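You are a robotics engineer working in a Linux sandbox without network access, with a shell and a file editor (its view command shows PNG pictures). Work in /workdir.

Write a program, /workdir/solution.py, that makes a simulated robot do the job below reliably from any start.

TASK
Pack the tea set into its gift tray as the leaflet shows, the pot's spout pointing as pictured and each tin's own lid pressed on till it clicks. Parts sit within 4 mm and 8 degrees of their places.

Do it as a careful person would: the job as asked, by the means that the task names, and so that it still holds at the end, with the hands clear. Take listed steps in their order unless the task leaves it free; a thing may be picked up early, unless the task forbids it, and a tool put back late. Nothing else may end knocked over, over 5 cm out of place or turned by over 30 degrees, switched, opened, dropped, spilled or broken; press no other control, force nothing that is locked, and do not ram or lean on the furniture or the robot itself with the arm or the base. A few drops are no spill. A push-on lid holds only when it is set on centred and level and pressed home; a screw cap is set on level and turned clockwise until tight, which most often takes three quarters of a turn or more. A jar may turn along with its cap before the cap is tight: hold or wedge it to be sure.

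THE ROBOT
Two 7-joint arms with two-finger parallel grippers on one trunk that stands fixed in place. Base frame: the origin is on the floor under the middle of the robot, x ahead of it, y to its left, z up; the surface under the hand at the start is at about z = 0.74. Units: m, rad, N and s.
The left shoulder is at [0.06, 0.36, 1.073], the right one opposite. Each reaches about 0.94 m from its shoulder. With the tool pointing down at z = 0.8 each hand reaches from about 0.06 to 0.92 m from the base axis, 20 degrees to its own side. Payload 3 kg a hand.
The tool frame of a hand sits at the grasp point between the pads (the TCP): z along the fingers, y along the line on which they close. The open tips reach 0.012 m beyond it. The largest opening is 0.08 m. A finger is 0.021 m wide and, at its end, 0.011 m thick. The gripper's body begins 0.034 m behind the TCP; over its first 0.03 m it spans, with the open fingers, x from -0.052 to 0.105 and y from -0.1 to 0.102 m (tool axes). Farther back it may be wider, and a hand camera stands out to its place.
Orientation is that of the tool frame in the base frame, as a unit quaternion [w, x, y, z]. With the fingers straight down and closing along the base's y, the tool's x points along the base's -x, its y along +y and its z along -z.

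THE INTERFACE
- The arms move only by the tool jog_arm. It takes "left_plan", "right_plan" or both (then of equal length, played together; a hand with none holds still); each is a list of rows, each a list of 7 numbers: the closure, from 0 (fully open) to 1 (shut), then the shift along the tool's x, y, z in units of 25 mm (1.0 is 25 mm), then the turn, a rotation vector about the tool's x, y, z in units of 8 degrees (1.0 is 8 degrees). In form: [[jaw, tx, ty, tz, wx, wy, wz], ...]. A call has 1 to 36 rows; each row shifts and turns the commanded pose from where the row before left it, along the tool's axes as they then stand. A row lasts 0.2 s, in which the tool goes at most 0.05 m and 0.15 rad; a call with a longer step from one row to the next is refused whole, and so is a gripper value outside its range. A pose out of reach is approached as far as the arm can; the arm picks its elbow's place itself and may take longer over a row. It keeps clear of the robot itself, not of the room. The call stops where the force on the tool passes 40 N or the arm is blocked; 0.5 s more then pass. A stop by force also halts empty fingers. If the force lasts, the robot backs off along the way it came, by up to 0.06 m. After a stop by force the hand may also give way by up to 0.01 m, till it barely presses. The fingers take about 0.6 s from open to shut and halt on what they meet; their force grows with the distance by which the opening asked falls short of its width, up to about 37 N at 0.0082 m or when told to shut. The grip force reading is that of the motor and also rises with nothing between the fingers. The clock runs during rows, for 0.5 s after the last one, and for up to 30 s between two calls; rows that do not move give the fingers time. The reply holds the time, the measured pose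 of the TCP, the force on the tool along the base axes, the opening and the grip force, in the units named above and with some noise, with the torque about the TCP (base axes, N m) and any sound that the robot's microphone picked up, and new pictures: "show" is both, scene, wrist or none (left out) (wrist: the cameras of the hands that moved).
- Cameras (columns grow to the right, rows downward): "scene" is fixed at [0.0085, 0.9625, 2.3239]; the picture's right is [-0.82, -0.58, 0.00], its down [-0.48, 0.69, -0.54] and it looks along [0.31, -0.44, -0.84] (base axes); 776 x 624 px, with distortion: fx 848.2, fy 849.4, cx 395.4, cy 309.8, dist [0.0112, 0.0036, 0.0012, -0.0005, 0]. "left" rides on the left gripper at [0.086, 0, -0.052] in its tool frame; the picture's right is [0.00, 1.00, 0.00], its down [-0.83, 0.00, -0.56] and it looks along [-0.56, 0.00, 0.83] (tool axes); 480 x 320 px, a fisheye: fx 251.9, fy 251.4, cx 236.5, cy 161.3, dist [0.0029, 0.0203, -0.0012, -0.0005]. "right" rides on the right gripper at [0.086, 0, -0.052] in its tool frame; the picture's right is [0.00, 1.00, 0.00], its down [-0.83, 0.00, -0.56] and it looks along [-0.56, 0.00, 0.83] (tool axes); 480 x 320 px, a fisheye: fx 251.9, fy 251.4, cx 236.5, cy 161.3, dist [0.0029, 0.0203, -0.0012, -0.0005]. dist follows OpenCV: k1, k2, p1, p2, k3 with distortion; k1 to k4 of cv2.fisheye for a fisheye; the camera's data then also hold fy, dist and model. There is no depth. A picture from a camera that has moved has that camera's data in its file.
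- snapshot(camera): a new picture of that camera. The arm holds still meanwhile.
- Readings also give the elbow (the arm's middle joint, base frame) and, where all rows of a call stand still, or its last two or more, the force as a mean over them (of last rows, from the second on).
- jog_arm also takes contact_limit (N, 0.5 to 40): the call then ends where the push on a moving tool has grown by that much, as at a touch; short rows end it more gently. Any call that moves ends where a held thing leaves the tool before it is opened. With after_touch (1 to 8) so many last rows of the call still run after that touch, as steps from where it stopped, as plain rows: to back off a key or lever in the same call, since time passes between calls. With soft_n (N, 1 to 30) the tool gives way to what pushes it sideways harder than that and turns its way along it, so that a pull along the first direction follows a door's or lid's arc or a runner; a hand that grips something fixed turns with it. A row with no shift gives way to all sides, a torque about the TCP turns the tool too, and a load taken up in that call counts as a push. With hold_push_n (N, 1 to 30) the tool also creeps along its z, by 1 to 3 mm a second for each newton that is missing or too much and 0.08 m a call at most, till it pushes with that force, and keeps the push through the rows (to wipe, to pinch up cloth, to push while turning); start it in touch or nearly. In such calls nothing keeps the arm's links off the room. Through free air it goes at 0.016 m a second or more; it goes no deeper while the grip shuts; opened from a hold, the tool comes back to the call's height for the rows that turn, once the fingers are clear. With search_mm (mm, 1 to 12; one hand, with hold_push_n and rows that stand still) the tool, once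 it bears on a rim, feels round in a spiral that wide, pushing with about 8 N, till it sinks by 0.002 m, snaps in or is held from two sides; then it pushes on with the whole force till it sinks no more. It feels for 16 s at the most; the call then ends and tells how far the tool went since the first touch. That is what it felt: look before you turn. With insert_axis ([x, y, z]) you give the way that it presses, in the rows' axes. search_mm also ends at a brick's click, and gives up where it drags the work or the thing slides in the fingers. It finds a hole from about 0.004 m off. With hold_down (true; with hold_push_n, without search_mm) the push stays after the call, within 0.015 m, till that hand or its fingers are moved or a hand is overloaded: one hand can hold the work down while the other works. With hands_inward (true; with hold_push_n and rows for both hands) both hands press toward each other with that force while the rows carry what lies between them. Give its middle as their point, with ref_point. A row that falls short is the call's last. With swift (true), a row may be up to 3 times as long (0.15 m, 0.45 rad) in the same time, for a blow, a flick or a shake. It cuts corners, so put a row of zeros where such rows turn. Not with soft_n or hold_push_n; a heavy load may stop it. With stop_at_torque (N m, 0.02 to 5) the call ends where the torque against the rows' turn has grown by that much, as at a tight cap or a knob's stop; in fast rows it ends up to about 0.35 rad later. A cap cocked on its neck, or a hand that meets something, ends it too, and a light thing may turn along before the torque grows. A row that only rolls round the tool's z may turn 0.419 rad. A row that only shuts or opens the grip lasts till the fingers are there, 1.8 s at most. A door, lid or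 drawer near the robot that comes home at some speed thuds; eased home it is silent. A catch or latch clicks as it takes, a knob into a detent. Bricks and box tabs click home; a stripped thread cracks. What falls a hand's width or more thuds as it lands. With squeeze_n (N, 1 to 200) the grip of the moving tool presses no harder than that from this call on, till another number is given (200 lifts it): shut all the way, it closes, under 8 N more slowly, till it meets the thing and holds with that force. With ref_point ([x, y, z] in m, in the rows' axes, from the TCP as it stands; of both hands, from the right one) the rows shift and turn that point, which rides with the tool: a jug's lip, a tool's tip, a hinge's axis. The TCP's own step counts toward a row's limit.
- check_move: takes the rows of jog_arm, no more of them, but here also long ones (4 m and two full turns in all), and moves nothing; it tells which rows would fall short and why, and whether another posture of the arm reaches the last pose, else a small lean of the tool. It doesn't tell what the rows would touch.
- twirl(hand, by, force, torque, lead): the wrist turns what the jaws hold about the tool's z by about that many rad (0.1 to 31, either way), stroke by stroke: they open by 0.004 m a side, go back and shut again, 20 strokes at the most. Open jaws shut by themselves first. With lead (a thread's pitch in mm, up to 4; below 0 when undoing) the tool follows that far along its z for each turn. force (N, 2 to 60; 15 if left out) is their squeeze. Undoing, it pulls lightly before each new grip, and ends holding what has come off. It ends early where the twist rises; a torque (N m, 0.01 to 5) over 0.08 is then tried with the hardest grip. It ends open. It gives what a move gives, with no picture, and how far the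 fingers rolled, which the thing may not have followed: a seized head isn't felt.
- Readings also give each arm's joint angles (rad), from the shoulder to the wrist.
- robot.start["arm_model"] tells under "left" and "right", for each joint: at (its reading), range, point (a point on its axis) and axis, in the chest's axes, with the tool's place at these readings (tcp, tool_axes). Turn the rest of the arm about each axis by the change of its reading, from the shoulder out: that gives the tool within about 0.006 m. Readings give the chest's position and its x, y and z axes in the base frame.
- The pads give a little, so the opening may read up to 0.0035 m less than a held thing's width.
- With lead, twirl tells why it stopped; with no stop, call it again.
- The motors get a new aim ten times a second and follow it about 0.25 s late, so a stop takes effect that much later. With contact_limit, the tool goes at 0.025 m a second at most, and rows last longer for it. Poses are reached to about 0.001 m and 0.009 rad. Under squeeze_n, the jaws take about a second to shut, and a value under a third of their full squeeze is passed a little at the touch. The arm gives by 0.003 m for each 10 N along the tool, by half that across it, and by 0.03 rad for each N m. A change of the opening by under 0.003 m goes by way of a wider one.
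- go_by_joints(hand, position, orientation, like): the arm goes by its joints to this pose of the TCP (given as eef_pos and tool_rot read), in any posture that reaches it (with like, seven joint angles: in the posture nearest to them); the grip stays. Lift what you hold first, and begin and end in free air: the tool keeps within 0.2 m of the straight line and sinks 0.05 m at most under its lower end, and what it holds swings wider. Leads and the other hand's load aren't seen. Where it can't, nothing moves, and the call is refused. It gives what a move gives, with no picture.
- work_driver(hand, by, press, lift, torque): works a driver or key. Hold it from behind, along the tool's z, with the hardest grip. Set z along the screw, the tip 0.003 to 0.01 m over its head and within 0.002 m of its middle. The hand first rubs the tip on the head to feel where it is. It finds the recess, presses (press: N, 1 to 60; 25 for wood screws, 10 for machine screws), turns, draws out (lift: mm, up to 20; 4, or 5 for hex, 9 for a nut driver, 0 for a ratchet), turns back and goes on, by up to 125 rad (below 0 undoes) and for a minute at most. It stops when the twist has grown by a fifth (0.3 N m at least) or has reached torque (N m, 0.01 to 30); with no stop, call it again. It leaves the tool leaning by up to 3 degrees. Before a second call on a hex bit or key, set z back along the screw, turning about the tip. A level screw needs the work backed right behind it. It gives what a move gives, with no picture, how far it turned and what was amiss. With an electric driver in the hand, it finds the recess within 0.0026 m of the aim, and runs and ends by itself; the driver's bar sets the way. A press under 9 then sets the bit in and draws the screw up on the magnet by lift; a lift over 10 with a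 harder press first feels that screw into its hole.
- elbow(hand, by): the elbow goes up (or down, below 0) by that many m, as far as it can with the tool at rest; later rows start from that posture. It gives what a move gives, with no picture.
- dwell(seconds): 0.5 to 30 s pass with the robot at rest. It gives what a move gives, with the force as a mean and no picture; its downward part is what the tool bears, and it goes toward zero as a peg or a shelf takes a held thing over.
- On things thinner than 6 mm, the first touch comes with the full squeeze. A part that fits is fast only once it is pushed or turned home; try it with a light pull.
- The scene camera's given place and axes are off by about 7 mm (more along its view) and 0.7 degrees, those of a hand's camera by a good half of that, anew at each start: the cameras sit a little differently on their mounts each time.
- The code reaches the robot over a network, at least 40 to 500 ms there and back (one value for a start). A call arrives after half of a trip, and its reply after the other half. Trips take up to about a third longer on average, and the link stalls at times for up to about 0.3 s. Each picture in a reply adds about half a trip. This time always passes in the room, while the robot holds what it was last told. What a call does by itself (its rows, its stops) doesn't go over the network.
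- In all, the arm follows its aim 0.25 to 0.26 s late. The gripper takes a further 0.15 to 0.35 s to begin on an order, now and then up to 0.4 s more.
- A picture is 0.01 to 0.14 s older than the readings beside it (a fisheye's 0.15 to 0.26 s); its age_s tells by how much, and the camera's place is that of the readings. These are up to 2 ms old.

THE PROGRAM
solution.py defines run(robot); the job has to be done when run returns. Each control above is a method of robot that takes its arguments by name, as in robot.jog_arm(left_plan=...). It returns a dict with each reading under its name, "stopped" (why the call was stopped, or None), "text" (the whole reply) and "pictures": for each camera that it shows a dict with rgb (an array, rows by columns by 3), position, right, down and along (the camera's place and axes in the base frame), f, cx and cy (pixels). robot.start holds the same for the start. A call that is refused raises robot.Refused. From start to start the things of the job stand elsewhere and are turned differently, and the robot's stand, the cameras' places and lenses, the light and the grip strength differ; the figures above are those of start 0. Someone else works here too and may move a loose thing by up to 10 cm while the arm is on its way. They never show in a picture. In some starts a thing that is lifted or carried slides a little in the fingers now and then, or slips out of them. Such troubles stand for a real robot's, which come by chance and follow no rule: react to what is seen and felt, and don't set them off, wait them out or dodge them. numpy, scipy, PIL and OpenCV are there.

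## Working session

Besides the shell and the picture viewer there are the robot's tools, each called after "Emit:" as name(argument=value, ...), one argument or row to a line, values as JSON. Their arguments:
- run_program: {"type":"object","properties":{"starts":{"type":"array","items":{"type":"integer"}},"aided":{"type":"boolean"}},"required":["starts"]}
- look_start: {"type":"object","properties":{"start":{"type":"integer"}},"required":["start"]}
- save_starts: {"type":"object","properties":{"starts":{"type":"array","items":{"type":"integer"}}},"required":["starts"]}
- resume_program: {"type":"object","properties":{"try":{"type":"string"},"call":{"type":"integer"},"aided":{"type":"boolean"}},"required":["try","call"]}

Start 0 reads:
clock: 0.0
left_eef_pos: [0.5083, 0.3683, 1.0061]
left_tool_rot: [0.0, 0.0, 1.0, 0.0]
left_force: [-0.2, 1.1, 1.1]
left_torque: [-0.04, 0.03, 0.01]
left_grip_width: 0.0799
left_grasp_force: 0.1
left_joint angles: [-0.031, -0.209, 0.014, 2.487, 0.003, 0.866, -0.021]
left_elbow: [0.0764, 0.3605, 1.3988]
right_eef_pos: [0.564, -0.1914, 1.0031]
right_tool_rot: [0.0, 0.0, 1.0, 0.0]
right_force: [0.2, 0.4, -0.2]
right_torque: [-0.01, 0.01, 0.01]
right_grip_width: 0.0799
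right_grasp_force: 0.0
right_joint angles: [0.241, 0.031, 0.082, 2.217, -0.003, 0.895, 0.325]
right_elbow: [0.1486, -0.3331, 1.388]
chest position: [-0.0, -0.0, 1.073]
chest axes: [[1.0, 0.0004, 0.0], [-0.0004, 1.0, 0.0], [0.0, 0.0, 1.0]]
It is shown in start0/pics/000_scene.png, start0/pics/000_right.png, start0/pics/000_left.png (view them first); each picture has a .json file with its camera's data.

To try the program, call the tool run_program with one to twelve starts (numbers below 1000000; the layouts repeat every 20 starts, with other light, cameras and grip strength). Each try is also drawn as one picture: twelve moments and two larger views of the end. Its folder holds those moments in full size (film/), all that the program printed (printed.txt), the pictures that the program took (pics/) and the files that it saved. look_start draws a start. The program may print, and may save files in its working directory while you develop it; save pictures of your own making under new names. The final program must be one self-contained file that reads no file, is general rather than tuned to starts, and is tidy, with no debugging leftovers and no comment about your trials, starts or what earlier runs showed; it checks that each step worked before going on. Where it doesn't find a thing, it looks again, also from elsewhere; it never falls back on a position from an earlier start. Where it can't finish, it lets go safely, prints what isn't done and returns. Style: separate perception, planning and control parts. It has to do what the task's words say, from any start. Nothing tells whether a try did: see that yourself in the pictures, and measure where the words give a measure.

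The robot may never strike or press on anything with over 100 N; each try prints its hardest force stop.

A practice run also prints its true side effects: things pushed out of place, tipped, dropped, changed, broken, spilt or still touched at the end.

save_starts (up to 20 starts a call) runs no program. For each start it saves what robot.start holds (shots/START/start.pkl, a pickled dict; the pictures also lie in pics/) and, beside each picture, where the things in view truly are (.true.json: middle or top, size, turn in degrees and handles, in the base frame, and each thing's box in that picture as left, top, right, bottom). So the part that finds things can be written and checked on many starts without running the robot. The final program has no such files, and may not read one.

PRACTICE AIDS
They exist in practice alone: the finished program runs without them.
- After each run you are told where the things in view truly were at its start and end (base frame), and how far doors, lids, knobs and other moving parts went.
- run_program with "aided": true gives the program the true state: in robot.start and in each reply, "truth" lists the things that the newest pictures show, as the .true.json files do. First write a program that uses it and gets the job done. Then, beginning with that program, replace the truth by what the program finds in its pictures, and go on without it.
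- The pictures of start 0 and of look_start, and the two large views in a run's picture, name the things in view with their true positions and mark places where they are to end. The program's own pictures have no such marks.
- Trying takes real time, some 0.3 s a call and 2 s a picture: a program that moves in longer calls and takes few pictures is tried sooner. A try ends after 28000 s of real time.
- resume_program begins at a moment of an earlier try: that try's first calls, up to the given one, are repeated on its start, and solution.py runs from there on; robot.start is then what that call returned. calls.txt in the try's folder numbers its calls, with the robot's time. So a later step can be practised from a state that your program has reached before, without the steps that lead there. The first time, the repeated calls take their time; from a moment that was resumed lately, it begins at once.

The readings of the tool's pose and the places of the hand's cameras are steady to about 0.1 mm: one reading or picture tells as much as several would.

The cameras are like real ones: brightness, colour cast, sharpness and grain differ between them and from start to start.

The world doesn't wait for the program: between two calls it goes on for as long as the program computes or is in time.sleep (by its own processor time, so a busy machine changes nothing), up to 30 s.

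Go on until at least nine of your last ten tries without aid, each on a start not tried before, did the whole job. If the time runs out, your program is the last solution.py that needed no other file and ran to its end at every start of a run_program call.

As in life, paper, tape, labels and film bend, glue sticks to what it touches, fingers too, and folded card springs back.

```bash
cd /workdir; ls -laR . | head -60; cat start0/pics/*.json | head -150; nproc; free -g; python3 -V; pip list 2>/dev/null
```

```text
.:
total 16
drwxr-xr-x  4 agent agent 4096 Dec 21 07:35 .
drwxr-xr-x 22 root  root  4096 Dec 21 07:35 ..
drwxr-xr-x  2 agent agent 4096 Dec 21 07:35 pics
drwxr-xr-x  3 agent agent 4096 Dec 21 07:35 start0

./pics:
total 8
drwxr-xr-x 2 agent agent 4096 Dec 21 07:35 .
drwxr-xr-x 4 agent agent 4096 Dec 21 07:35 ..

./start0:
total 12
drwxr-xr-x 3 agent agent 4096 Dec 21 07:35 .
drwxr-xr-x 4 agent agent 4096 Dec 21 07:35 ..
drwxr-xr-x 2 agent agent 4096 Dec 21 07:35 pics

./start0/pics:
total 1088
drwxr-xr-x 2 agent agent   4096 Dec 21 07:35 .
drwxr-xr-x 3 agent agent   4096 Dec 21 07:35 ..
-rw-r--r-- 1 agent agent    272 Jan  1  1970 000_left.json
-rw-r--r-- 1 agent agent 211208 Jan  1  1970 000_left.png
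-rw-r--r-- 1 agent agent    272 Jan  1  1970 000_right.json
-rw-r--r-- 1 agent agent 214692 Jan  1  1970 000_right.png
-rw-r--r-- 1 agent agent    276 Jan  1  1970 000_scene.json
-rw-r--r-- 1 agent agent 659801 Jan  1  1970 000_scene.png
{"position": [0.4216, 0.3676, 1.0575], "right": [-0.0012, 1.0, 0.0012], "down": [0.8272, 0.0003, 0.5619], "along": [0.5619, 0.0017, -0.8272], "f": 251.9, "cx": 236.5, "cy": 161.3, "fy": 251.4, "dist": [0.0029, 0.0203, -0.0012, -0.0005], "model": "fisheye", "age_s": 0.195}{"position": [0.4783, -0.1908, 1.0549], "right": [-0.0011, 1.0, 0.0011], "down": [0.8274, 0.0004, 0.5616], "along": [0.5616, 0.0016, -0.8274], "f": 251.9, "cx": 236.5, "cy": 161.3, "fy": 251.4, "dist": [0.0029, 0.0203, -0.0012, -0.0005], "model": "fisheye", "age_s": 0.22}{"position": [0.0085, 0.9625, 2.3239], "right": [-0.8178, -0.5755, 0.0], "down": [-0.483, 0.6863, -0.5437], "along": [0.3129, -0.4446, -0.8393], "f": 848.2, "cx": 395.4, "cy": 309.8, "fy": 849.4, "dist": [0.0112, 0.0036, 0.0012, -0.0005, 0], "model": "radial", "age_s": 0.053}2
               total        used        free      shared  buff/cache   available
Mem:               3           0           3           0           0           3
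Swap:              0           0           0
Python 3.13.15
```

View /workdir/start0/pics/000_scene.png

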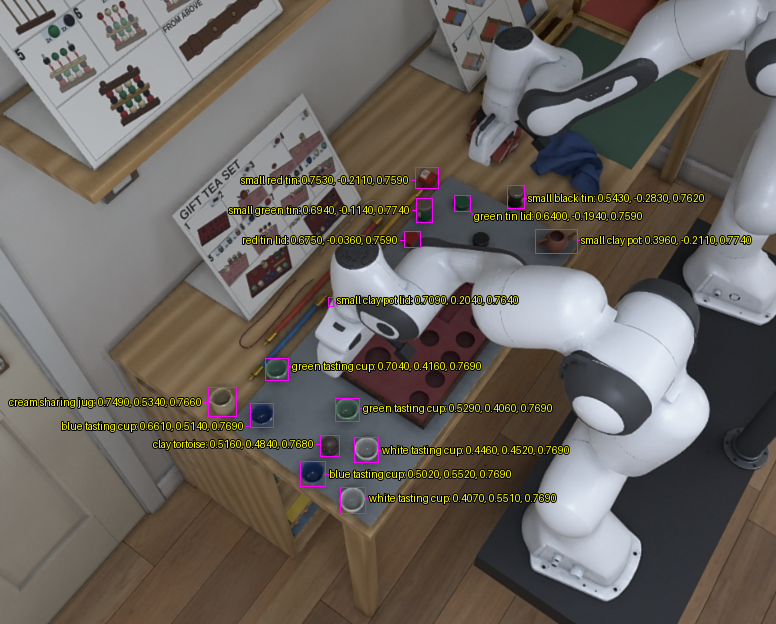

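View /workdir/start0/pics/000_right.png

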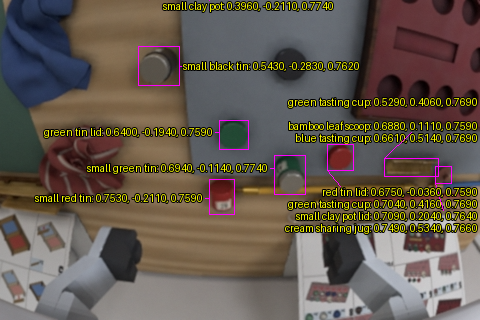

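View /workdir/start0/pics/000_left.png

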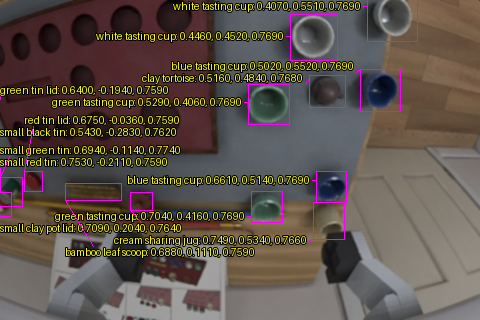

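Emit:
save_starts(
  starts=[0,1,2,3,4,5,6,7,8,9,10,11,12,13,14,15,16,17,18,19],
)

```text
shots/0: start.pkl, pics/000_scene.true.json, pics/000_right.true.json, pics/000_left.true.json
shots/1: start.pkl, pics/000_scene.true.json, pics/000_right.true.json, pics/000_left.true.json
shots/2: start.pkl, pics/000_scene.true.json, pics/000_right.true.json, pics/000_left.true.json
shots/3: start.pkl, pics/000_scene.true.json, pics/000_right.true.json, pics/000_left.true.json
shots/4: start.pkl, pics/000_scene.true.json, pics/000_right.true.json, pics/000_left.true.json
shots/5: start.pkl, pics/000_scene.true.json, pics/000_right.true.json, pics/000_left.true.json
shots/6: start.pkl, pics/000_scene.true.json, pics/000_right.true.json, pics/000_left.true.json
shots/7: start.pkl, pics/000_scene.true.json, pics/000_right.true.json, pics/000_left.true.json
shots/8: start.pkl, pics/000_scene.true.json, pics/000_right.true.json, pics/000_left.true.json
shots/9: start.pkl, pics/000_scene.true.json, pics/000_right.true.json, pics/000_left.true.json
shots/10: start.pkl, pics/000_scene.true.json, pics/000_right.true.json, pics/000_left.true.json
shots/11: start.pkl, pics/000_scene.true.json, pics/000_right.true.json, pics/000_left.true.json
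shots/12: start.pkl, pics/000_scene.true.json, pics/000_right.true.json, pics/000_left.true.json
shots/13: start.pkl, pics/000_scene.true.json, pics/000_right.true.json, pics/000_left.true.json
shots/14: start.pkl, pics/000_scene.true.json, pics/000_right.true.json, pics/000_left.true.json
shots/15: start.pkl, pics/000_scene.true.json, pics/000_right.true.json, pics/000_left.true.json
shots/16: start.pkl, pics/000_scene.true.json, pics/000_right.true.json, pics/000_left.true.json
shots/17: start.pkl, pics/000_scene.true.json, pics/000_right.true.json, pics/000_left.true.json
shots/18: start.pkl, pics/000_scene.true.json, pics/000_right.true.json, pics/000_left.true.json
shots/19: start.pkl, pics/000_scene.true.json, pics/000_right.true.json, pics/000_left.true.json
```

```bash
cd /workdir; ls -R shots | head -40; ls pics | head; python3 -c "
import numpy, scipy, cv2, PIL
print(numpy.__version__, scipy.__version__, cv2.__version__, PIL.__version__)"; python3 -m pip list 2>/dev/null; which gcc g++
```

```text
shots:
0
1
10
11
12
13
14
15
16
17
18
19
2
3
4
5
6
7
8
9

shots/0:
pics
start.pkl

shots/0/pics:
000_left.json
000_left.png
000_left.true.json
000_right.json
000_right.png
000_right.true.json
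000_scene.json
000_scene.png
000_scene.true.json

shots/1:
pics
start.pkl
2.3.5 1.16.1 4.12.0 12.3.0which: no gcc in (/usr/local/sbin:/usr/local/bin:/usr/sbin:/usr/bin:/sbin:/bin)
which: no g++ in (/usr/local/sbin:/usr/local/bin:/usr/sbin:/usr/bin:/sbin:/bin)
```

```bash
cd /workdir; cat shots/0/pics/000_scene.true.json; echo; cat shots/0/pics/000_right.true.json; echo; python3 -c "
import pickle
d=pickle.load(open('shots/0/start.pkl','rb'))
for k,v in d.items():
    if k=='pictures':
        for c,p in v.items(): print(c,{a:(b if a!='rgb' else b.shape) for a,b in p.items()})
    else: print(k,v)
"
```

```text
{"time_s": 0.0, "things": [{"name": "green tasting cup", "centre": [0.704, 0.416, 0.769], "size": [0.047, 0.045, 0.033], "yaw": -173.0, "tilt": 0, "foot_top_z": [0.752, 0.785], "box": [265, 358, 288, 380]}, {"name": "white tasting cup", "centre": [0.407, 0.551, 0.769], "size": [0.047, 0.045, 0.033], "yaw": -54.0, "tilt": 0, "foot_top_z": [0.752, 0.785], "box": [340, 487, 365, 513]}, {"name": "blue tasting cup", "centre": [0.661, 0.514, 0.769], "size": [0.047, 0.045, 0.033], "yaw": -26.0, "tilt": 0, "foot_top_z": [0.752, 0.785], "box": [250, 403, 273, 427]}, {"name": "blue tasting cup", "centre": [0.502, 0.552, 0.769], "size": [0.047, 0.045, 0.033], "yaw": 169.0, "tilt": 0, "foot_top_z": [0.752, 0.785], "box": [300, 461, 325, 486]}, {"name": "white tasting cup", "centre": [0.446, 0.452, 0.769], "size": [0.047, 0.045, 0.033], "yaw": 158.0, "tilt": 0, "foot_top_z": [0.752, 0.785], "box": [354, 437, 378, 462]}, {"name": "green tasting cup", "centre": [0.529, 0.406, 0.769], "size": [0.047, 0.045, 0.033], "yaw": 156.0, "tilt": 0, "foot_top_z": [0.752, 0.785], "box": [335, 398, 359, 421]}, {"name": "small clay pot", "centre": [0.396, -0.211, 0.774], "size": [0.1, 0.057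, 0.043], "yaw": 50.0, "tilt": 0, "foot_top_z": [0.752, 0.795], "box": [535, 229, 577, 253]}, {"name": "small clay pot lid", "centre": [0.709, 0.204, 0.764], "size": [0.039, 0.039, 0.025], "yaw": -5.0, "tilt": 0, "foot_top_z": [0.752, 0.777], "box": [328, 297, 333, 306]}, {"name": "cream sharing jug", "centre": [0.749, 0.534, 0.766], "size": [0.047, 0.045, 0.052], "yaw": -127.0, "tilt": 0, "foot_top_z": [0.74, 0.792], "box": [208, 387, 236, 416]}, {"name": "small red tin", "centre": [0.753, -0.211, 0.759], "size": [0.038, 0.038, 0.045], "yaw": 91.0, "tilt": 90, "foot_top_z": [0.736, 0.781], "box": [415, 167, 438, 188]}, {"name": "small green tin", "centre": [0.694, -0.114, 0.774], "size": [0.038, 0.038, 0.045], "yaw": 150.0, "tilt": 0, "foot_top_z": [0.752, 0.797], "box": [416, 198, 432, 222]}, {"name": "small black tin", "centre": [0.543, -0.283, 0.762], "size": [0.038, 0.038, 0.045], "yaw": -68.0, "tilt": 0, "foot_top_z": [0.74, 0.785], "box": [507, 185, 524, 208]}, {"name": "bamboo leaf scoop", "centre": [0.688, 0.111, 0.759], "size": [0.11, 0.026, 0.014], "yaw": -91.0, "tilt": 0, "foot_top_z": [0.752, 0.766]}, {"name": "clay tortoise", "centre": [0.516, 0.484, 0.768], "size": [0.038, 0.04, 0.032], "yaw": 176.0, "tilt": 0, "foot_top_z": [0.752, 0.784], "box": [320, 435, 339, 456]}, {"name": "red tin lid", "centre": [0.675, -0.036, 0.759], "size": [0.038, 0.038, 0.014], "yaw": -147.0, "tilt": 0, "foot_top_z": [0.752, 0.766], "box": [404, 231, 420, 247]}, {"name": "green tin lid", "centre": [0.64, -0.194, 0.759], "size": [0.038, 0.038, 0.014], "yaw": 29.0, "tilt": 0, "foot_top_z": [0.752, 0.766], "box": [454, 195, 470, 211]}]}
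{"time_s": 0.0, "things": [{"name": "green tasting cup", "centre": [0.704, 0.416, 0.769], "size": [0.047, 0.045, 0.033], "yaw": -173.0, "tilt": 0, "foot_top_z": [0.752, 0.785], "box": [494, 165, 513, 187]}, {"name": "white tasting cup", "centre": [0.407, 0.551, 0.769], "size": [0.047, 0.045, 0.033], "yaw": -54.0, "tilt": 0, "foot_top_z": [0.752, 0.785]}, {"name": "blue tasting cup", "centre": [0.661, 0.514, 0.769], "size": [0.047, 0.045, 0.033], "yaw": -26.0, "tilt": 0, "foot_top_z": [0.752, 0.785], "box": [520, 150, 532, 171]}, {"name": "blue tasting cup", "centre": [0.502, 0.552, 0.769], "size": [0.047, 0.045, 0.033], "yaw": 169.0, "tilt": 0, "foot_top_z": [0.752, 0.785]}, {"name": "white tasting cup", "centre": [0.446, 0.452, 0.769], "size": [0.047, 0.045, 0.033], "yaw": 158.0, "tilt": 0, "foot_top_z": [0.752, 0.785]}, {"name": "green tasting cup", "centre": [0.529, 0.406, 0.769], "size": [0.047, 0.045, 0.033], "yaw": 156.0, "tilt": 0, "foot_top_z": [0.752, 0.785], "box": [524, 96, 529, 112]}, {"name": "small clay pot", "centre": [0.396, -0.211, 0.774], "size": [0.1, 0.057, 0.043], "yaw": 50.0, "tilt": 0, "foot_top_z": [0.752, 0.795], "box": [163, -102, 256, -34]}, {"name": "small clay pot lid", "centre": [0.709, 0.204, 0.764], "size": [0.039, 0.039, 0.025], "yaw": -5.0, "tilt": 0, "foot_top_z": [0.752, 0.777], "box": [435, 166, 451, 183]}, {"name": "cream sharing jug", "centre": [0.749, 0.534, 0.766], "size": [0.047, 0.045, 0.052], "yaw": -127.0, "tilt": 0, "foot_top_z": [0.74, 0.792], "box": [503, 174, 526, 201]}, {"name": "small red tin", "centre": [0.753, -0.211, 0.759], "size": [0.038, 0.038, 0.045], "yaw": 91.0, "tilt": 90, "foot_top_z": [0.736, 0.781], "box": [209, 179, 234, 214]}, {"name": "small green tin", "centre": [0.694, -0.114, 0.774], "size": [0.038, 0.038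, 0.045], "yaw": 150.0, "tilt": 0, "foot_top_z": [0.752, 0.797], "box": [274, 155, 305, 194]}, {"name": "small black tin", "centre": [0.543, -0.283, 0.762], "size": [0.038, 0.038, 0.045], "yaw": -68.0, "tilt": 0, "foot_top_z": [0.74, 0.785], "box": [138, 46, 179, 85]}, {"name": "bamboo leaf scoop", "centre": [0.688, 0.111, 0.759], "size": [0.11, 0.026, 0.014], "yaw": -91.0, "tilt": 0, "foot_top_z": [0.752, 0.766], "box": [384, 158, 438, 176]}, {"name": "clay tortoise", "centre": [0.516, 0.484, 0.768], "size": [0.038, 0.04, 0.032], "yaw": 176.0, "tilt": 0, "foot_top_z": [0.752, 0.784]}, {"name": "red tin lid", "centre": [0.675, -0.036, 0.759], "size": [0.038, 0.038, 0.014], "yaw": -147.0, "tilt": 0, "foot_top_z": [0.752, 0.766], "box": [327, 144, 353, 170]}, {"name": "green tin lid", "centre": [0.64, -0.194, 0.759], "size": [0.038, 0.038, 0.014], "yaw": 29.0, "tilt": 0, "foot_top_z": [0.752, 0.766], "box": [219, 120, 248, 149]}]}
stopped None
text clock: 0.0
left_eef_pos: [0.5083, 0.3683, 1.0061]
left_tool_rot: [0.0, 0.0, 1.0, 0.0]
left_force: [-0.2, 1.1, 1.1]
left_torque: [-0.04, 0.03, 0.01]
left_grip_width: 0.0799
left_grasp_force: 0.1
left_joint angles: [-0.031, -0.209, 0.014, 2.487, 0.003, 0.866, -0.021]
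left_elbow: [0.0764, 0.3605, 1.3988]
right_eef_pos: [0.564, -0.1914, 1.0031]
right_tool_rot: [0.0, 0.0, 1.0, 0.0]
right_force: [0.2, 0.4, -0.2]
right_torque: [-0.01, 0.01, 0.01]
right_grip_width: 0.0799
right_grasp_force: 0.0
right_joint angles: [0.241, 0.031, 0.082, 2.217, -0.003, 0.895, 0.325]
right_elbow: [0.1486, -0.3331, 1.388]
chest position: [-0.0, -0.0, 1.073]
chest axes: [[1.0, 0.0004, 0.0], [-0.0004, 1.0, 0.0], [0.0, 0.0, 1.0]]
clock 0.0
left_eef_pos [0.5083, 0.3683, 1.0061]
left_tool_rot [0.0, 0.0, 1.0, 0.0]
left_force [-0.2, 1.1, 1.1]
left_torque [-0.04, 0.03, 0.01]
left_grip_width 0.0799
left_grasp_force 0.1
left_joint angles [-0.031, -0.209, 0.014, 2.487, 0.003, 0.866, -0.021]
left_elbow [0.0764, 0.3605, 1.3988]
right_eef_pos [0.564, -0.1914, 1.0031]
right_tool_rot [0.0, 0.0, 1.0, 0.0]
right_force [0.2, 0.4, -0.2]
right_torque [-0.01, 0.01, 0.01]
right_grip_width 0.0799
right_grasp_force 0.0
right_joint angles [0.241, 0.031, 0.082, 2.217, -0.003, 0.895, 0.325]
right_elbow [0.1486, -0.3331, 1.388]
chest position [-0.0, -0.0, 1.073]
chest axes [[1.0, 0.0004, 0.0], [-0.0004, 1.0, 0.0], [0.0, 0.0, 1.0]]
scene {'position': array([0.0085, 0.9625, 2.3239]), 'right': array([-0.8178, -0.5755,  0.    ]), 'down': array([-0.483 ,  0.6863, -0.5437]), 'along': array([ 0.3129, -0.4446, -0.8393]), 'f': 848.2, 'cx': 395.4, 'cy': 309.8, 'fy': 849.4, 'dist': array([ 0.0112,  0.0036,  0.0012, -0.0005,  0.    ]), 'model': 'radial', 'age_s': 0.053, 'rgb': (624, 776, 3)}
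right {'position': array([ 0.4783, -0.1908,  1.0549]), 'right': array([-0.0011,  1.    ,  0.0011]), 'down': array([8.274e-01, 4.000e-04, 5.616e-01]), 'along': array([ 0.5616,  0.0016, -0.8274]), 'f': 251.9, 'cx': 236.5, 'cy': 161.3, 'fy': 251.4, 'dist': array([ 0.0029,  0.0203, -0.0012, -0.0005]), 'model': 'fisheye', 'age_s': 0.22, 'rgb': (320, 480, 3)}
left {'position': array([0.4216, 0.3676, 1.0575]), 'right': array([-0.0012,  1.    ,  0.0012]), 'down': array([8.272e-01, 3.000e-04, 5.619e-01]), 'along': array([ 0.5619,  0.0017, -0.8272]), 'f': 251.9, 'cx': 236.5, 'cy': 161.3, 'fy': 251.4, 'dist': array([ 0.0029,  0.0203, -0.0012, -0.0005]), 'model': 'fisheye', 'age_s': 0.195, 'rgb': (320, 480, 3)}
arm_model {'left': {'at': [-0.03211, -0.21031, 0.01414, 2.4864, 0.00384, 0.86568, -0.02042], 'range': [[-2.86234, 2.86234], [-1.72788, 1.72788], [-2.86234, 2.86234], [0.10472, 3.03687], [-2.86234, 2.86234], [-0.57596, 3.12414], [-3.64774, 2.07694]], 'point': [[0.06, 0.36, 0.0], [0.06, 0.36, 0.0], [-0.0059, 0.3579, 0.309], [0.0747, 0.3593, 0.3263], [0.4205, 0.3662, 0.1402], [0.4205, 0.3662, 0.1402], [0.5085, 0.368, 0.0331]], 'axis': [[0.0, 0.0, -1.0], [-0.0321, 0.9995, 0.0], [0.2086, 0.0067, -0.978], [-0.0183, 0.9998, 0.003], [-0.7613, -0.0158, 0.6482], [-0.0208, 0.9998, 0.0], [0.0001, 0.0, 1.0]], 'slides': [False, False, False, False, False, False, False], 'tcp': [0.5085, 0.368, -0.0669], 'tool_axes': [[-1.0, -0.0004, 0.0001], [-0.0004, 1.0, 0.0], [-0.0001, 0.0, -1.0]]}, 'right': {'at': [0.24016, 0.03124, 0.0829, 2.21587, -0.00332, 0.89483, 0.32463], 'range': [[-2.86234, 2.86234], [-1.72788, 1.72788], [-2.86234, 2.86234], [0.10472, 3.03687], [-2.86234, 2.86234], [-0.57596, 3.12414], [-3.64774, 2.07694]], 'point': [[0.06, -0.36, 0.0], [0.06, -0.36, 0.0], [0.0696, -0.3577, 0.3158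], [0.1478, -0.3315, 0.3133], [0.4806, -0.2196, 0.1373], [0.4806, -0.2196, 0.1373], [0.564, -0.1915, 0.0303]], 'axis': [[0.0, 0.0, 1.0], [-0.2378, 0.9713, 0.0], [0.0303, 0.0074, 0.9995], [-0.3174, 0.9483, 0.0026], [0.7392, 0.2491, -0.6257], [-0.3194, 0.9476, 0.0], [-0.0001, -0.0001, -1.0]], 'slides': [False, False, False, False, False, False, False], 'tcp': [0.564, -0.1915, -0.0697], 'tool_axes': [[-1.0, -0.0003, 0.0001], [-0.0004, 1.0, -0.0001], [-0.0001, -0.0001, -1.0]]}}
```

View /workdir/shots/0/pics/000_scene.png

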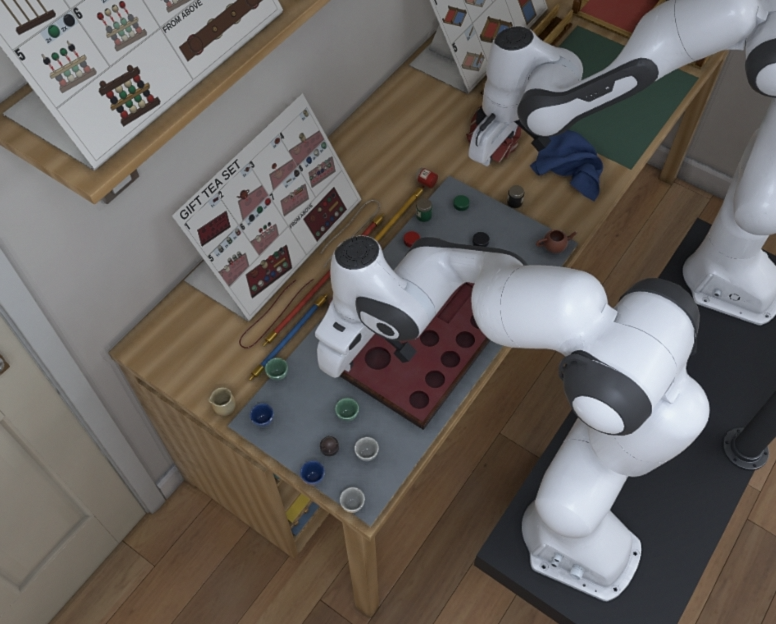

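```bash
cd /workdir; mkdir -p v; python3 -c "
import cv2, numpy as np
for k in range(0,20,4):
    ims=[cv2.imread(f'shots/{i}/pics/000_scene.png') for i in range(k,k+4)]
    print([im.shape for im in ims])
    ims=[cv2.resize(im,(776,624)) for im in ims]
    for i,im in enumerate(ims): cv2.putText(im,str(k+i),(5,25),0,1,(0,255,255),2)
    cv2.imwrite(f'v/sc{k}.png',np.vstack([np.hstack(ims[:2]),np.hstack(ims[2:])]))
"
python3 -c "
import json
for i in range(20):
    T={}
    for c in ['scene','left','right']:
        for t in json.load(open(f'shots/{i}/pics/000_{c}.true.json'))['things']:
            T[(t['name'],tuple(t['centre']))]=t
    print('---',i,len(T))
    if i<3:
      for t in T.values(): print({k:v for k,v in t.items() if k!='box'})
    else:
      print('; '.join(f\"{t['name']} {t['centre'][0]:.2f},{t['centre'][1]:.2f}\"+(f\" T{t['tilt']}\" if t['tilt'] else '') for t in T.values()))
"
```

```text
[(624, 776, 3), (624, 776, 3), (624, 776, 3), (624, 776, 3)]
[(624, 776, 3), (624, 776, 3), (624, 776, 3), (624, 776, 3)]
[(624, 776, 3), (624, 776, 3), (624, 776, 3), (624, 776, 3)]
[(624, 776, 3), (624, 776, 3), (624, 776, 3), (624, 776, 3)]
[(624, 776, 3), (624, 776, 3), (624, 776, 3), (624, 776, 3)]
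--- 0 16
{'name': 'green tasting cup', 'centre': [0.704, 0.416, 0.769], 'size': [0.047, 0.045, 0.033], 'yaw': -173.0, 'tilt': 0, 'foot_top_z': [0.752, 0.785]}
{'name': 'white tasting cup', 'centre': [0.407, 0.551, 0.769], 'size': [0.047, 0.045, 0.033], 'yaw': -54.0, 'tilt': 0, 'foot_top_z': [0.752, 0.785]}
{'name': 'blue tasting cup', 'centre': [0.661, 0.514, 0.769], 'size': [0.047, 0.045, 0.033], 'yaw': -26.0, 'tilt': 0, 'foot_top_z': [0.752, 0.785]}
{'name': 'blue tasting cup', 'centre': [0.502, 0.552, 0.769], 'size': [0.047, 0.045, 0.033], 'yaw': 169.0, 'tilt': 0, 'foot_top_z': [0.752, 0.785]}
{'name': 'white tasting cup', 'centre': [0.446, 0.452, 0.769], 'size': [0.047, 0.045, 0.033], 'yaw': 158.0, 'tilt': 0, 'foot_top_z': [0.752, 0.785]}
{'name': 'green tasting cup', 'centre': [0.529, 0.406, 0.769], 'size': [0.047, 0.045, 0.033], 'yaw': 156.0, 'tilt': 0, 'foot_top_z': [0.752, 0.785]}
{'name': 'small clay pot', 'centre': [0.396, -0.211, 0.774], 'size': [0.1, 0.057, 0.043], 'yaw': 50.0, 'tilt': 0, 'foot_top_z': [0.752, 0.795]}
{'name': 'small clay pot lid', 'centre': [0.709, 0.204, 0.764], 'size': [0.039, 0.039, 0.025], 'yaw': -5.0, 'tilt': 0, 'foot_top_z': [0.752, 0.777]}
{'name': 'cream sharing jug', 'centre': [0.749, 0.534, 0.766], 'size': [0.047, 0.045, 0.052], 'yaw': -127.0, 'tilt': 0, 'foot_top_z': [0.74, 0.792]}
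{'name': 'small red tin', 'centre': [0.753, -0.211, 0.759], 'size': [0.038, 0.038, 0.045], 'yaw': 91.0, 'tilt': 90, 'foot_top_z': [0.736, 0.781]}
{'name': 'small green tin', 'centre': [0.694, -0.114, 0.774], 'size': [0.038, 0.038, 0.045], 'yaw': 150.0, 'tilt': 0, 'foot_top_z': [0.752, 0.797]}
{'name': 'small black tin', 'centre': [0.543, -0.283, 0.762], 'size': [0.038, 0.038, 0.045], 'yaw': -68.0, 'tilt': 0, 'foot_top_z': [0.74, 0.785]}
{'name': 'bamboo leaf scoop', 'centre': [0.688, 0.111, 0.759], 'size': [0.11, 0.026, 0.014], 'yaw': -91.0, 'tilt': 0, 'foot_top_z': [0.752, 0.766]}
{'name': 'clay tortoise', 'centre': [0.516, 0.484, 0.768], 'size': [0.038, 0.04, 0.032], 'yaw': 176.0, 'tilt': 0, 'foot_top_z': [0.752, 0.784]}
{'name': 'red tin lid', 'centre': [0.675, -0.036, 0.759], 'size': [0.038, 0.038, 0.014], 'yaw': -147.0, 'tilt': 0, 'foot_top_z': [0.752, 0.766]}
{'name': 'green tin lid', 'centre': [0.64, -0.194, 0.759], 'size': [0.038, 0.038, 0.014], 'yaw': 29.0, 'tilt': 0, 'foot_top_z': [0.752, 0.766]}
--- 1 16
{'name': 'green tasting cup', 'centre': [0.508, 0.236, 0.769], 'size': [0.047, 0.045, 0.033], 'yaw': 104.0, 'tilt': 0, 'foot_top_z': [0.752, 0.785]}
{'name': 'white tasting cup', 'centre': [0.414, 0.351, 0.769], 'size': [0.047, 0.045, 0.033], 'yaw': -170.0, 'tilt': 0, 'foot_top_z': [0.752, 0.785]}
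{'name': 'blue tasting cup', 'centre': [0.663, 0.094, 0.769], 'size': [0.047, 0.045, 0.033], 'yaw': -136.0, 'tilt': 0, 'foot_top_z': [0.752, 0.785]}
{'name': 'blue tasting cup', 'centre': [0.735, 0.411, 0.758], 'size': [0.047, 0.045, 0.033], 'yaw': -86.0, 'tilt': 67, 'foot_top_z': [0.722, 0.794]}
{'name': 'white tasting cup', 'centre': [0.391, 0.254, 0.769], 'size': [0.047, 0.045, 0.033], 'yaw': -80.0, 'tilt': 0, 'foot_top_z': [0.752, 0.785]}
{'name': 'green tasting cup', 'centre': [0.578, 0.257, 0.769], 'size': [0.047, 0.045, 0.033], 'yaw': -88.0, 'tilt': 0, 'foot_top_z': [0.752, 0.785]}
{'name': 'small clay pot', 'centre': [0.421, -0.264, 0.774], 'size': [0.1, 0.057, 0.043], 'yaw': 160.0, 'tilt': 0, 'foot_top_z': [0.752, 0.795]}
{'name': 'small clay pot lid', 'centre': [0.709, -0.136, 0.764], 'size': [0.039, 0.039, 0.025], 'yaw': -78.0, 'tilt': 0, 'foot_top_z': [0.752, 0.777]}
{'name': 'cream sharing jug', 'centre': [0.653, 0.254, 0.778], 'size': [0.047, 0.045, 0.052], 'yaw': 81.0, 'tilt': 0, 'foot_top_z': [0.752, 0.804]}
{'name': 'small red tin', 'centre': [0.568, -0.284, 0.774], 'size': [0.038, 0.038, 0.045], 'yaw': -105.0, 'tilt': 0, 'foot_top_z': [0.752, 0.797]}
{'name': 'small green tin', 'centre': [0.691, -0.254, 0.774], 'size': [0.038, 0.038, 0.045], 'yaw': -11.0, 'tilt': 0, 'foot_top_z': [0.752, 0.797]}
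{'name': 'small black tin', 'centre': [0.687, -0.429, 0.767], 'size': [0.038, 0.038, 0.045], 'yaw': -95.0, 'tilt': 20, 'foot_top_z': [0.74, 0.795]}
{'name': 'bamboo leaf scoop', 'centre': [0.696, -0.039, 0.759], 'size': [0.11, 0.026, 0.014], 'yaw': -117.0, 'tilt': 0, 'foot_top_z': [0.752, 0.766]}
{'name': 'clay tortoise', 'centre': [0.7, 0.328, 0.768], 'size': [0.038, 0.04, 0.032], 'yaw': -111.0, 'tilt': 0, 'foot_top_z': [0.752, 0.784]}
{'name': 'red tin lid', 'centre': [0.663, -0.359, 0.759], 'size': [0.038, 0.038, 0.014], 'yaw': 146.0, 'tilt': 0, 'foot_top_z': [0.752, 0.766]}
{'name': 'green tin lid', 'centre': [0.543, -0.42, 0.753], 'size': [0.038, 0.038, 0.014], 'yaw': 130.0, 'tilt': 22, 'foot_top_z': [0.737, 0.77]}
--- 2 16
{'name': 'green tasting cup', 'centre': [0.556, 0.457, 0.769], 'size': [0.047, 0.045, 0.033], 'yaw': 117.0, 'tilt': 0, 'foot_top_z': [0.752, 0.785]}
{'name': 'white tasting cup', 'centre': [0.305, 0.579, 0.769], 'size': [0.047, 0.045, 0.033], 'yaw': 87.0, 'tilt': 0, 'foot_top_z': [0.752, 0.785]}
{'name': 'blue tasting cup', 'centre': [0.485, 0.533, 0.769], 'size': [0.047, 0.045, 0.033], 'yaw': -96.0, 'tilt': 0, 'foot_top_z': [0.752, 0.785]}
{'name': 'blue tasting cup', 'centre': [0.389, 0.597, 0.769], 'size': [0.047, 0.045, 0.033], 'yaw': 14.0, 'tilt': 0, 'foot_top_z': [0.752, 0.785]}
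{'name': 'white tasting cup', 'centre': [0.32, 0.512, 0.769], 'size': [0.047, 0.045, 0.033], 'yaw': 84.0, 'tilt': 0, 'foot_top_z': [0.752, 0.785]}
{'name': 'green tasting cup', 'centre': [0.636, 0.542, 0.757], 'size': [0.047, 0.045, 0.033], 'yaw': 130.0, 'tilt': 0, 'foot_top_z': [0.74, 0.773]}
{'name': 'small clay pot', 'centre': [0.328, -0.111, 0.774], 'size': [0.1, 0.057, 0.043], 'yaw': 169.0, 'tilt': 0, 'foot_top_z': [0.752, 0.795]}
{'name': 'small clay pot lid', 'centre': [0.61, 0.195, 0.764], 'size': [0.039, 0.039, 0.025], 'yaw': 9.0, 'tilt': 0, 'foot_top_z': [0.752, 0.777]}
{'name': 'cream sharing jug', 'centre': [0.56, 0.56, 0.778], 'size': [0.047, 0.045, 0.052], 'yaw': -90.0, 'tilt': 0, 'foot_top_z': [0.752, 0.804]}
{'name': 'small red tin', 'centre': [0.421, -0.11, 0.774], 'size': [0.038, 0.038, 0.045], 'yaw': -114.0, 'tilt': 0, 'foot_top_z': [0.752, 0.797]}
{'name': 'small green tin', 'centre': [0.49, -0.132, 0.774], 'size': [0.038, 0.038, 0.045], 'yaw': -6.0, 'tilt': 0, 'foot_top_z': [0.752, 0.797]}
{'name': 'small black tin', 'centre': [0.482, -0.247, 0.759], 'size': [0.038, 0.038, 0.045], 'yaw': 1.0, 'tilt': 90, 'foot_top_z': [0.739, 0.779]}
{'name': 'bamboo leaf scoop', 'centre': [0.56, 0.205, 0.759], 'size': [0.11, 0.026, 0.014], 'yaw': -90.0, 'tilt': 0, 'foot_top_z': [0.752, 0.766]}
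{'name': 'clay tortoise', 'centre': [0.542, 0.34, 0.768], 'size': [0.038, 0.04, 0.032], 'yaw': -166.0, 'tilt': 0, 'foot_top_z': [0.752, 0.784]}
{'name': 'red tin lid', 'centre': [0.413, -0.21, 0.757], 'size': [0.038, 0.038, 0.014], 'yaw': -170.0, 'tilt': 38, 'foot_top_z': [0.737, 0.776]}
{'name': 'green tin lid', 'centre': [0.569, -0.161, 0.759], 'size': [0.038, 0.038, 0.014], 'yaw': -46.0, 'tilt': 0, 'foot_top_z': [0.752, 0.766]}
--- 3 16
green tasting cup 0.40,0.29; white tasting cup 0.27,0.44; blue tasting cup 0.53,0.33; blue tasting cup 0.45,0.37; white tasting cup 0.32,0.33; green tasting cup 0.51,0.41; small clay pot 0.34,-0.39 T52; small clay pot lid 0.58,-0.12; cream sharing jug 0.61,0.39; small red tin 0.56,-0.03; small green tin 0.49,-0.38; small black tin 0.35,-0.26; bamboo leaf scoop 0.58,0.08; clay tortoise 0.59,0.24; red tin lid 0.57,-0.28; green tin lid 0.58,-0.21
--- 4 16
green tasting cup 0.60,0.49; white tasting cup 0.42,0.59; blue tasting cup 0.73,0.42; blue tasting cup 0.51,0.56; white tasting cup 0.52,0.44; green tasting cup 0.69,0.58; small clay pot 0.52,-0.14; small clay pot lid 0.76,0.07; cream sharing jug 0.76,0.53; small red tin 0.53,-0.23; small green tin 0.75,0.01; small black tin 0.61,-0.08; bamboo leaf scoop 0.72,0.21; clay tortoise 0.75,0.34; red tin lid 0.69,-0.24; green tin lid 0.62,-0.24
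--- 5 16
green tasting cup 0.45,0.53; white tasting cup 0.34,0.61; blue tasting cup 0.49,0.62; blue tasting cup 0.71,0.58; white tasting cup 0.36,0.53; green tasting cup 0.59,0.49; small clay pot 0.33,-0.10; small clay pot lid 0.49,-0.15; cream sharing jug 0.61,0.64; small red tin 0.63,0.00; small green tin 0.60,-0.09; small black tin 0.64,0.16; bamboo leaf scoop 0.65,0.28; clay tortoise 0.66,0.50; red tin lid 0.65,-0.15; green tin lid 0.43,-0.08
--- 6 16
green tasting cup 0.42,0.45; white tasting cup 0.52,0.46; blue tasting cup 0.70,0.58; blue tasting cup 0.32,0.57; white tasting cup 0.33,0.48; green tasting cup 0.61,0.56; small clay pot 0.35,-0.08; small clay pot lid 0.64,0.01; cream sharing jug 0.61,0.33; small red tin 0.46,-0.09; small green tin 0.59,-0.06; small black tin 0.66,-0.12; bamboo leaf scoop 0.64,0.16; clay tortoise 0.63,0.44; red tin lid 0.46,-0.21 T29; green tin lid 0.53,-0.14
--- 7 16
green tasting cup 0.45,0.33; white tasting cup 0.34,0.46; blue tasting cup 0.66,0.45; blue tasting cup 0.61,0.32; white tasting cup 0.32,0.28; green tasting cup 0.48,0.40; small clay pot 0.41,-0.32; small clay pot lid 0.64,-0.10; cream sharing jug 0.55,0.41; small red tin 0.50,-0.24; small green tin 0.69,-0.30; small black tin 0.63,-0.39; bamboo leaf scoop 0.60,0.10; clay tortoise 0.33,0.37; red tin lid 0.61,-0.28; green tin lid 0.44,-0.20
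--- 8 16
green tasting cup 0.60,0.23; white tasting cup 0.52,0.36; blue tasting cup 0.67,0.34; blue tasting cup 0.58,0.40; white tasting cup 0.50,0.29; green tasting cup 0.76,0.35; small clay pot 0.48,-0.36; small clay pot lid 0.68,-0.25; cream sharing jug 0.79,0.27; small red tin 0.81,-0.36; small green tin 0.80,-0.25; small black tin 0.69,-0.32; bamboo leaf scoop 0.78,-0.01; clay tortoise 0.59,0.30; red tin lid 0.70,-0.39; green tin lid 0.59,-0.43
--- 9 16
green tasting cup 0.38,0.29; white tasting cup 0.33,0.45; blue tasting cup 0.65,0.45; blue tasting cup 0.47,0.36; white tasting cup 0.33,0.36; green tasting cup 0.55,0.29; small clay pot 0.34,-0.22; small clay pot lid 0.61,-0.06; cream sharing jug 0.58,0.38; small red tin 0.52,-0.22; small green tin 0.41,-0.41 T90; small black tin 0.27,-0.28; bamboo leaf scoop 0.54,-0.05; clay tortoise 0.47,0.44; red tin lid 0.35,-0.34; green tin lid 0.56,-0.35
--- 10 16
green tasting cup 0.57,0.48; white tasting cup 0.49,0.56; blue tasting cup 0.64,0.47; blue tasting cup 0.72,0.59; white tasting cup 0.48,0.45; green tasting cup 0.63,0.60; small clay pot 0.50,-0.06; small clay pot lid 0.62,-0.18; cream sharing jug 0.73,0.50; small red tin 0.79,-0.20 T21; small green tin 0.76,0.01; small black tin 0.55,-0.25 T90; bamboo leaf scoop 0.71,0.20; clay tortoise 0.75,0.34; red tin lid 0.69,-0.21 T30; green tin lid 0.70,-0.07
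--- 11 16
green tasting cup 0.54,0.45; white tasting cup 0.40,0.41; blue tasting cup 0.39,0.54; blue tasting cup 0.32,0.45; white tasting cup 0.29,0.55; green tasting cup 0.46,0.54; small clay pot 0.32,-0.14; small clay pot lid 0.56,0.08; cream sharing jug 0.55,0.54; small red tin 0.55,-0.05; small green tin 0.58,-0.13; small black tin 0.45,-0.09; bamboo leaf scoop 0.59,0.22; clay tortoise 0.64,0.46 T25; red tin lid 0.63,-0.20 T24; green tin lid 0.36,-0.26 T29
--- 12 16
green tasting cup 0.39,0.37; white tasting cup 0.27,0.42; blue tasting cup 0.47,0.34; blue tasting cup 0.64,0.47; white tasting cup 0.56,0.37; green tasting cup 0.42,0.45; small clay pot 0.30,-0.22; small clay pot lid 0.57,0.00; cream sharing jug 0.55,0.51; small red tin 0.61,-0.06; small green tin 0.44,-0.13; small black tin 0.66,-0.35 T90; bamboo leaf scoop 0.56,0.10; clay tortoise 0.60,0.29; red tin lid 0.43,-0.21; green tin lid 0.49,-0.22
--- 13 16
green tasting cup 0.45,0.44; white tasting cup 0.36,0.60; blue tasting cup 0.71,0.57; blue tasting cup 0.53,0.57; white tasting cup 0.43,0.59; green tasting cup 0.60,0.49; small clay pot 0.45,-0.03; small clay pot lid 0.69,0.23 T8; cream sharing jug 0.61,0.60; small red tin 0.60,0.09; small green tin 0.70,-0.19 T90; small black tin 0.64,-0.20; bamboo leaf scoop 0.59,0.23; clay tortoise 0.61,0.39; red tin lid 0.51,-0.17; green tin lid 0.42,-0.21 T29
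--- 14 16
green tasting cup 0.41,0.41; white tasting cup 0.76,0.39 T65; blue tasting cup 0.59,0.37; blue tasting cup 0.50,0.35; white tasting cup 0.41,0.30; green tasting cup 0.67,0.35; small clay pot 0.41,-0.23; small clay pot lid 0.47,-0.37 T35; cream sharing jug 0.74,0.44; small red tin 0.57,-0.26; small green tin 0.69,-0.26; small black tin 0.40,-0.33; bamboo leaf scoop 0.66,0.06; clay tortoise 0.70,0.19; red tin lid 0.57,-0.20; green tin lid 0.60,-0.36 T27
--- 15 16
green tasting cup 0.72,0.42; white tasting cup 0.44,0.41; blue tasting cup 0.63,0.33; blue tasting cup 0.59,0.45; white tasting cup 0.43,0.32; green tasting cup 0.54,0.34; small clay pot 0.43,-0.32; small clay pot lid 0.51,-0.21; cream sharing jug 0.71,0.19; small red tin 0.53,-0.35; small green tin 0.88,-0.42 T90; small black tin 0.61,-0.17; bamboo leaf scoop 0.75,0.04; clay tortoise 0.71,0.30; red tin lid 0.45,-0.19; green tin lid 0.59,-0.39
--- 16 16
green tasting cup 0.58,0.27; white tasting cup 0.39,0.46; blue tasting cup 0.28,0.35; blue tasting cup 0.65,0.41; white tasting cup 0.41,0.35; green tasting cup 0.46,0.44; small clay pot 0.52,-0.37 T26; small clay pot lid 0.59,-0.08; cream sharing jug 0.61,0.19; small red tin 0.37,-0.27; small green tin 0.67,-0.34 T90; small black tin 0.34,-0.19; bamboo leaf scoop 0.56,0.03; clay tortoise 0.55,0.14; red tin lid 0.59,-0.14; green tin lid 0.27,-0.19
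--- 17 16
green tasting cup 0.50,0.53; white tasting cup 0.39,0.62; blue tasting cup 0.61,0.49; blue tasting cup 0.51,0.62; white tasting cup 0.41,0.51; green tasting cup 0.58,0.61; small clay pot 0.39,-0.10; small clay pot lid 0.62,-0.17 T12; cream sharing jug 0.64,0.59; small red tin 0.69,-0.20 T90; small green tin 0.49,-0.01; small black tin 0.42,0.02; bamboo leaf scoop 0.66,0.29; clay tortoise 0.66,0.66; red tin lid 0.49,-0.14; green tin lid 0.71,-0.10
--- 18 16
green tasting cup 0.59,0.50; white tasting cup 0.30,0.56; blue tasting cup 0.46,0.47; blue tasting cup 0.60,0.41; white tasting cup 0.32,0.48; green tasting cup 0.66,0.57; small clay pot 0.35,-0.06; small clay pot lid 0.61,-0.03; cream sharing jug 0.52,0.57; small red tin 0.49,-0.07; small green tin 0.58,0.11; small black tin 0.58,0.04; bamboo leaf scoop 0.57,0.23; clay tortoise 0.63,0.21 T26; red tin lid 0.30,-0.17; green tin lid 0.48,-0.20
--- 19 16
green tasting cup 0.57,0.52; white tasting cup 0.38,0.64; blue tasting cup 0.68,0.54; blue tasting cup 0.49,0.64; white tasting cup 0.38,0.51; green tasting cup 0.62,0.64; small clay pot 0.39,-0.10; small clay pot lid 0.65,-0.10; cream sharing jug 0.70,0.61; small red tin 0.76,-0.12 T90; small green tin 0.69,-0.21 T90; small black tin 0.63,-0.02; bamboo leaf scoop 0.69,0.23; clay tortoise 0.65,0.34; red tin lid 0.42,-0.01; green tin lid 0.48,-0.08
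```

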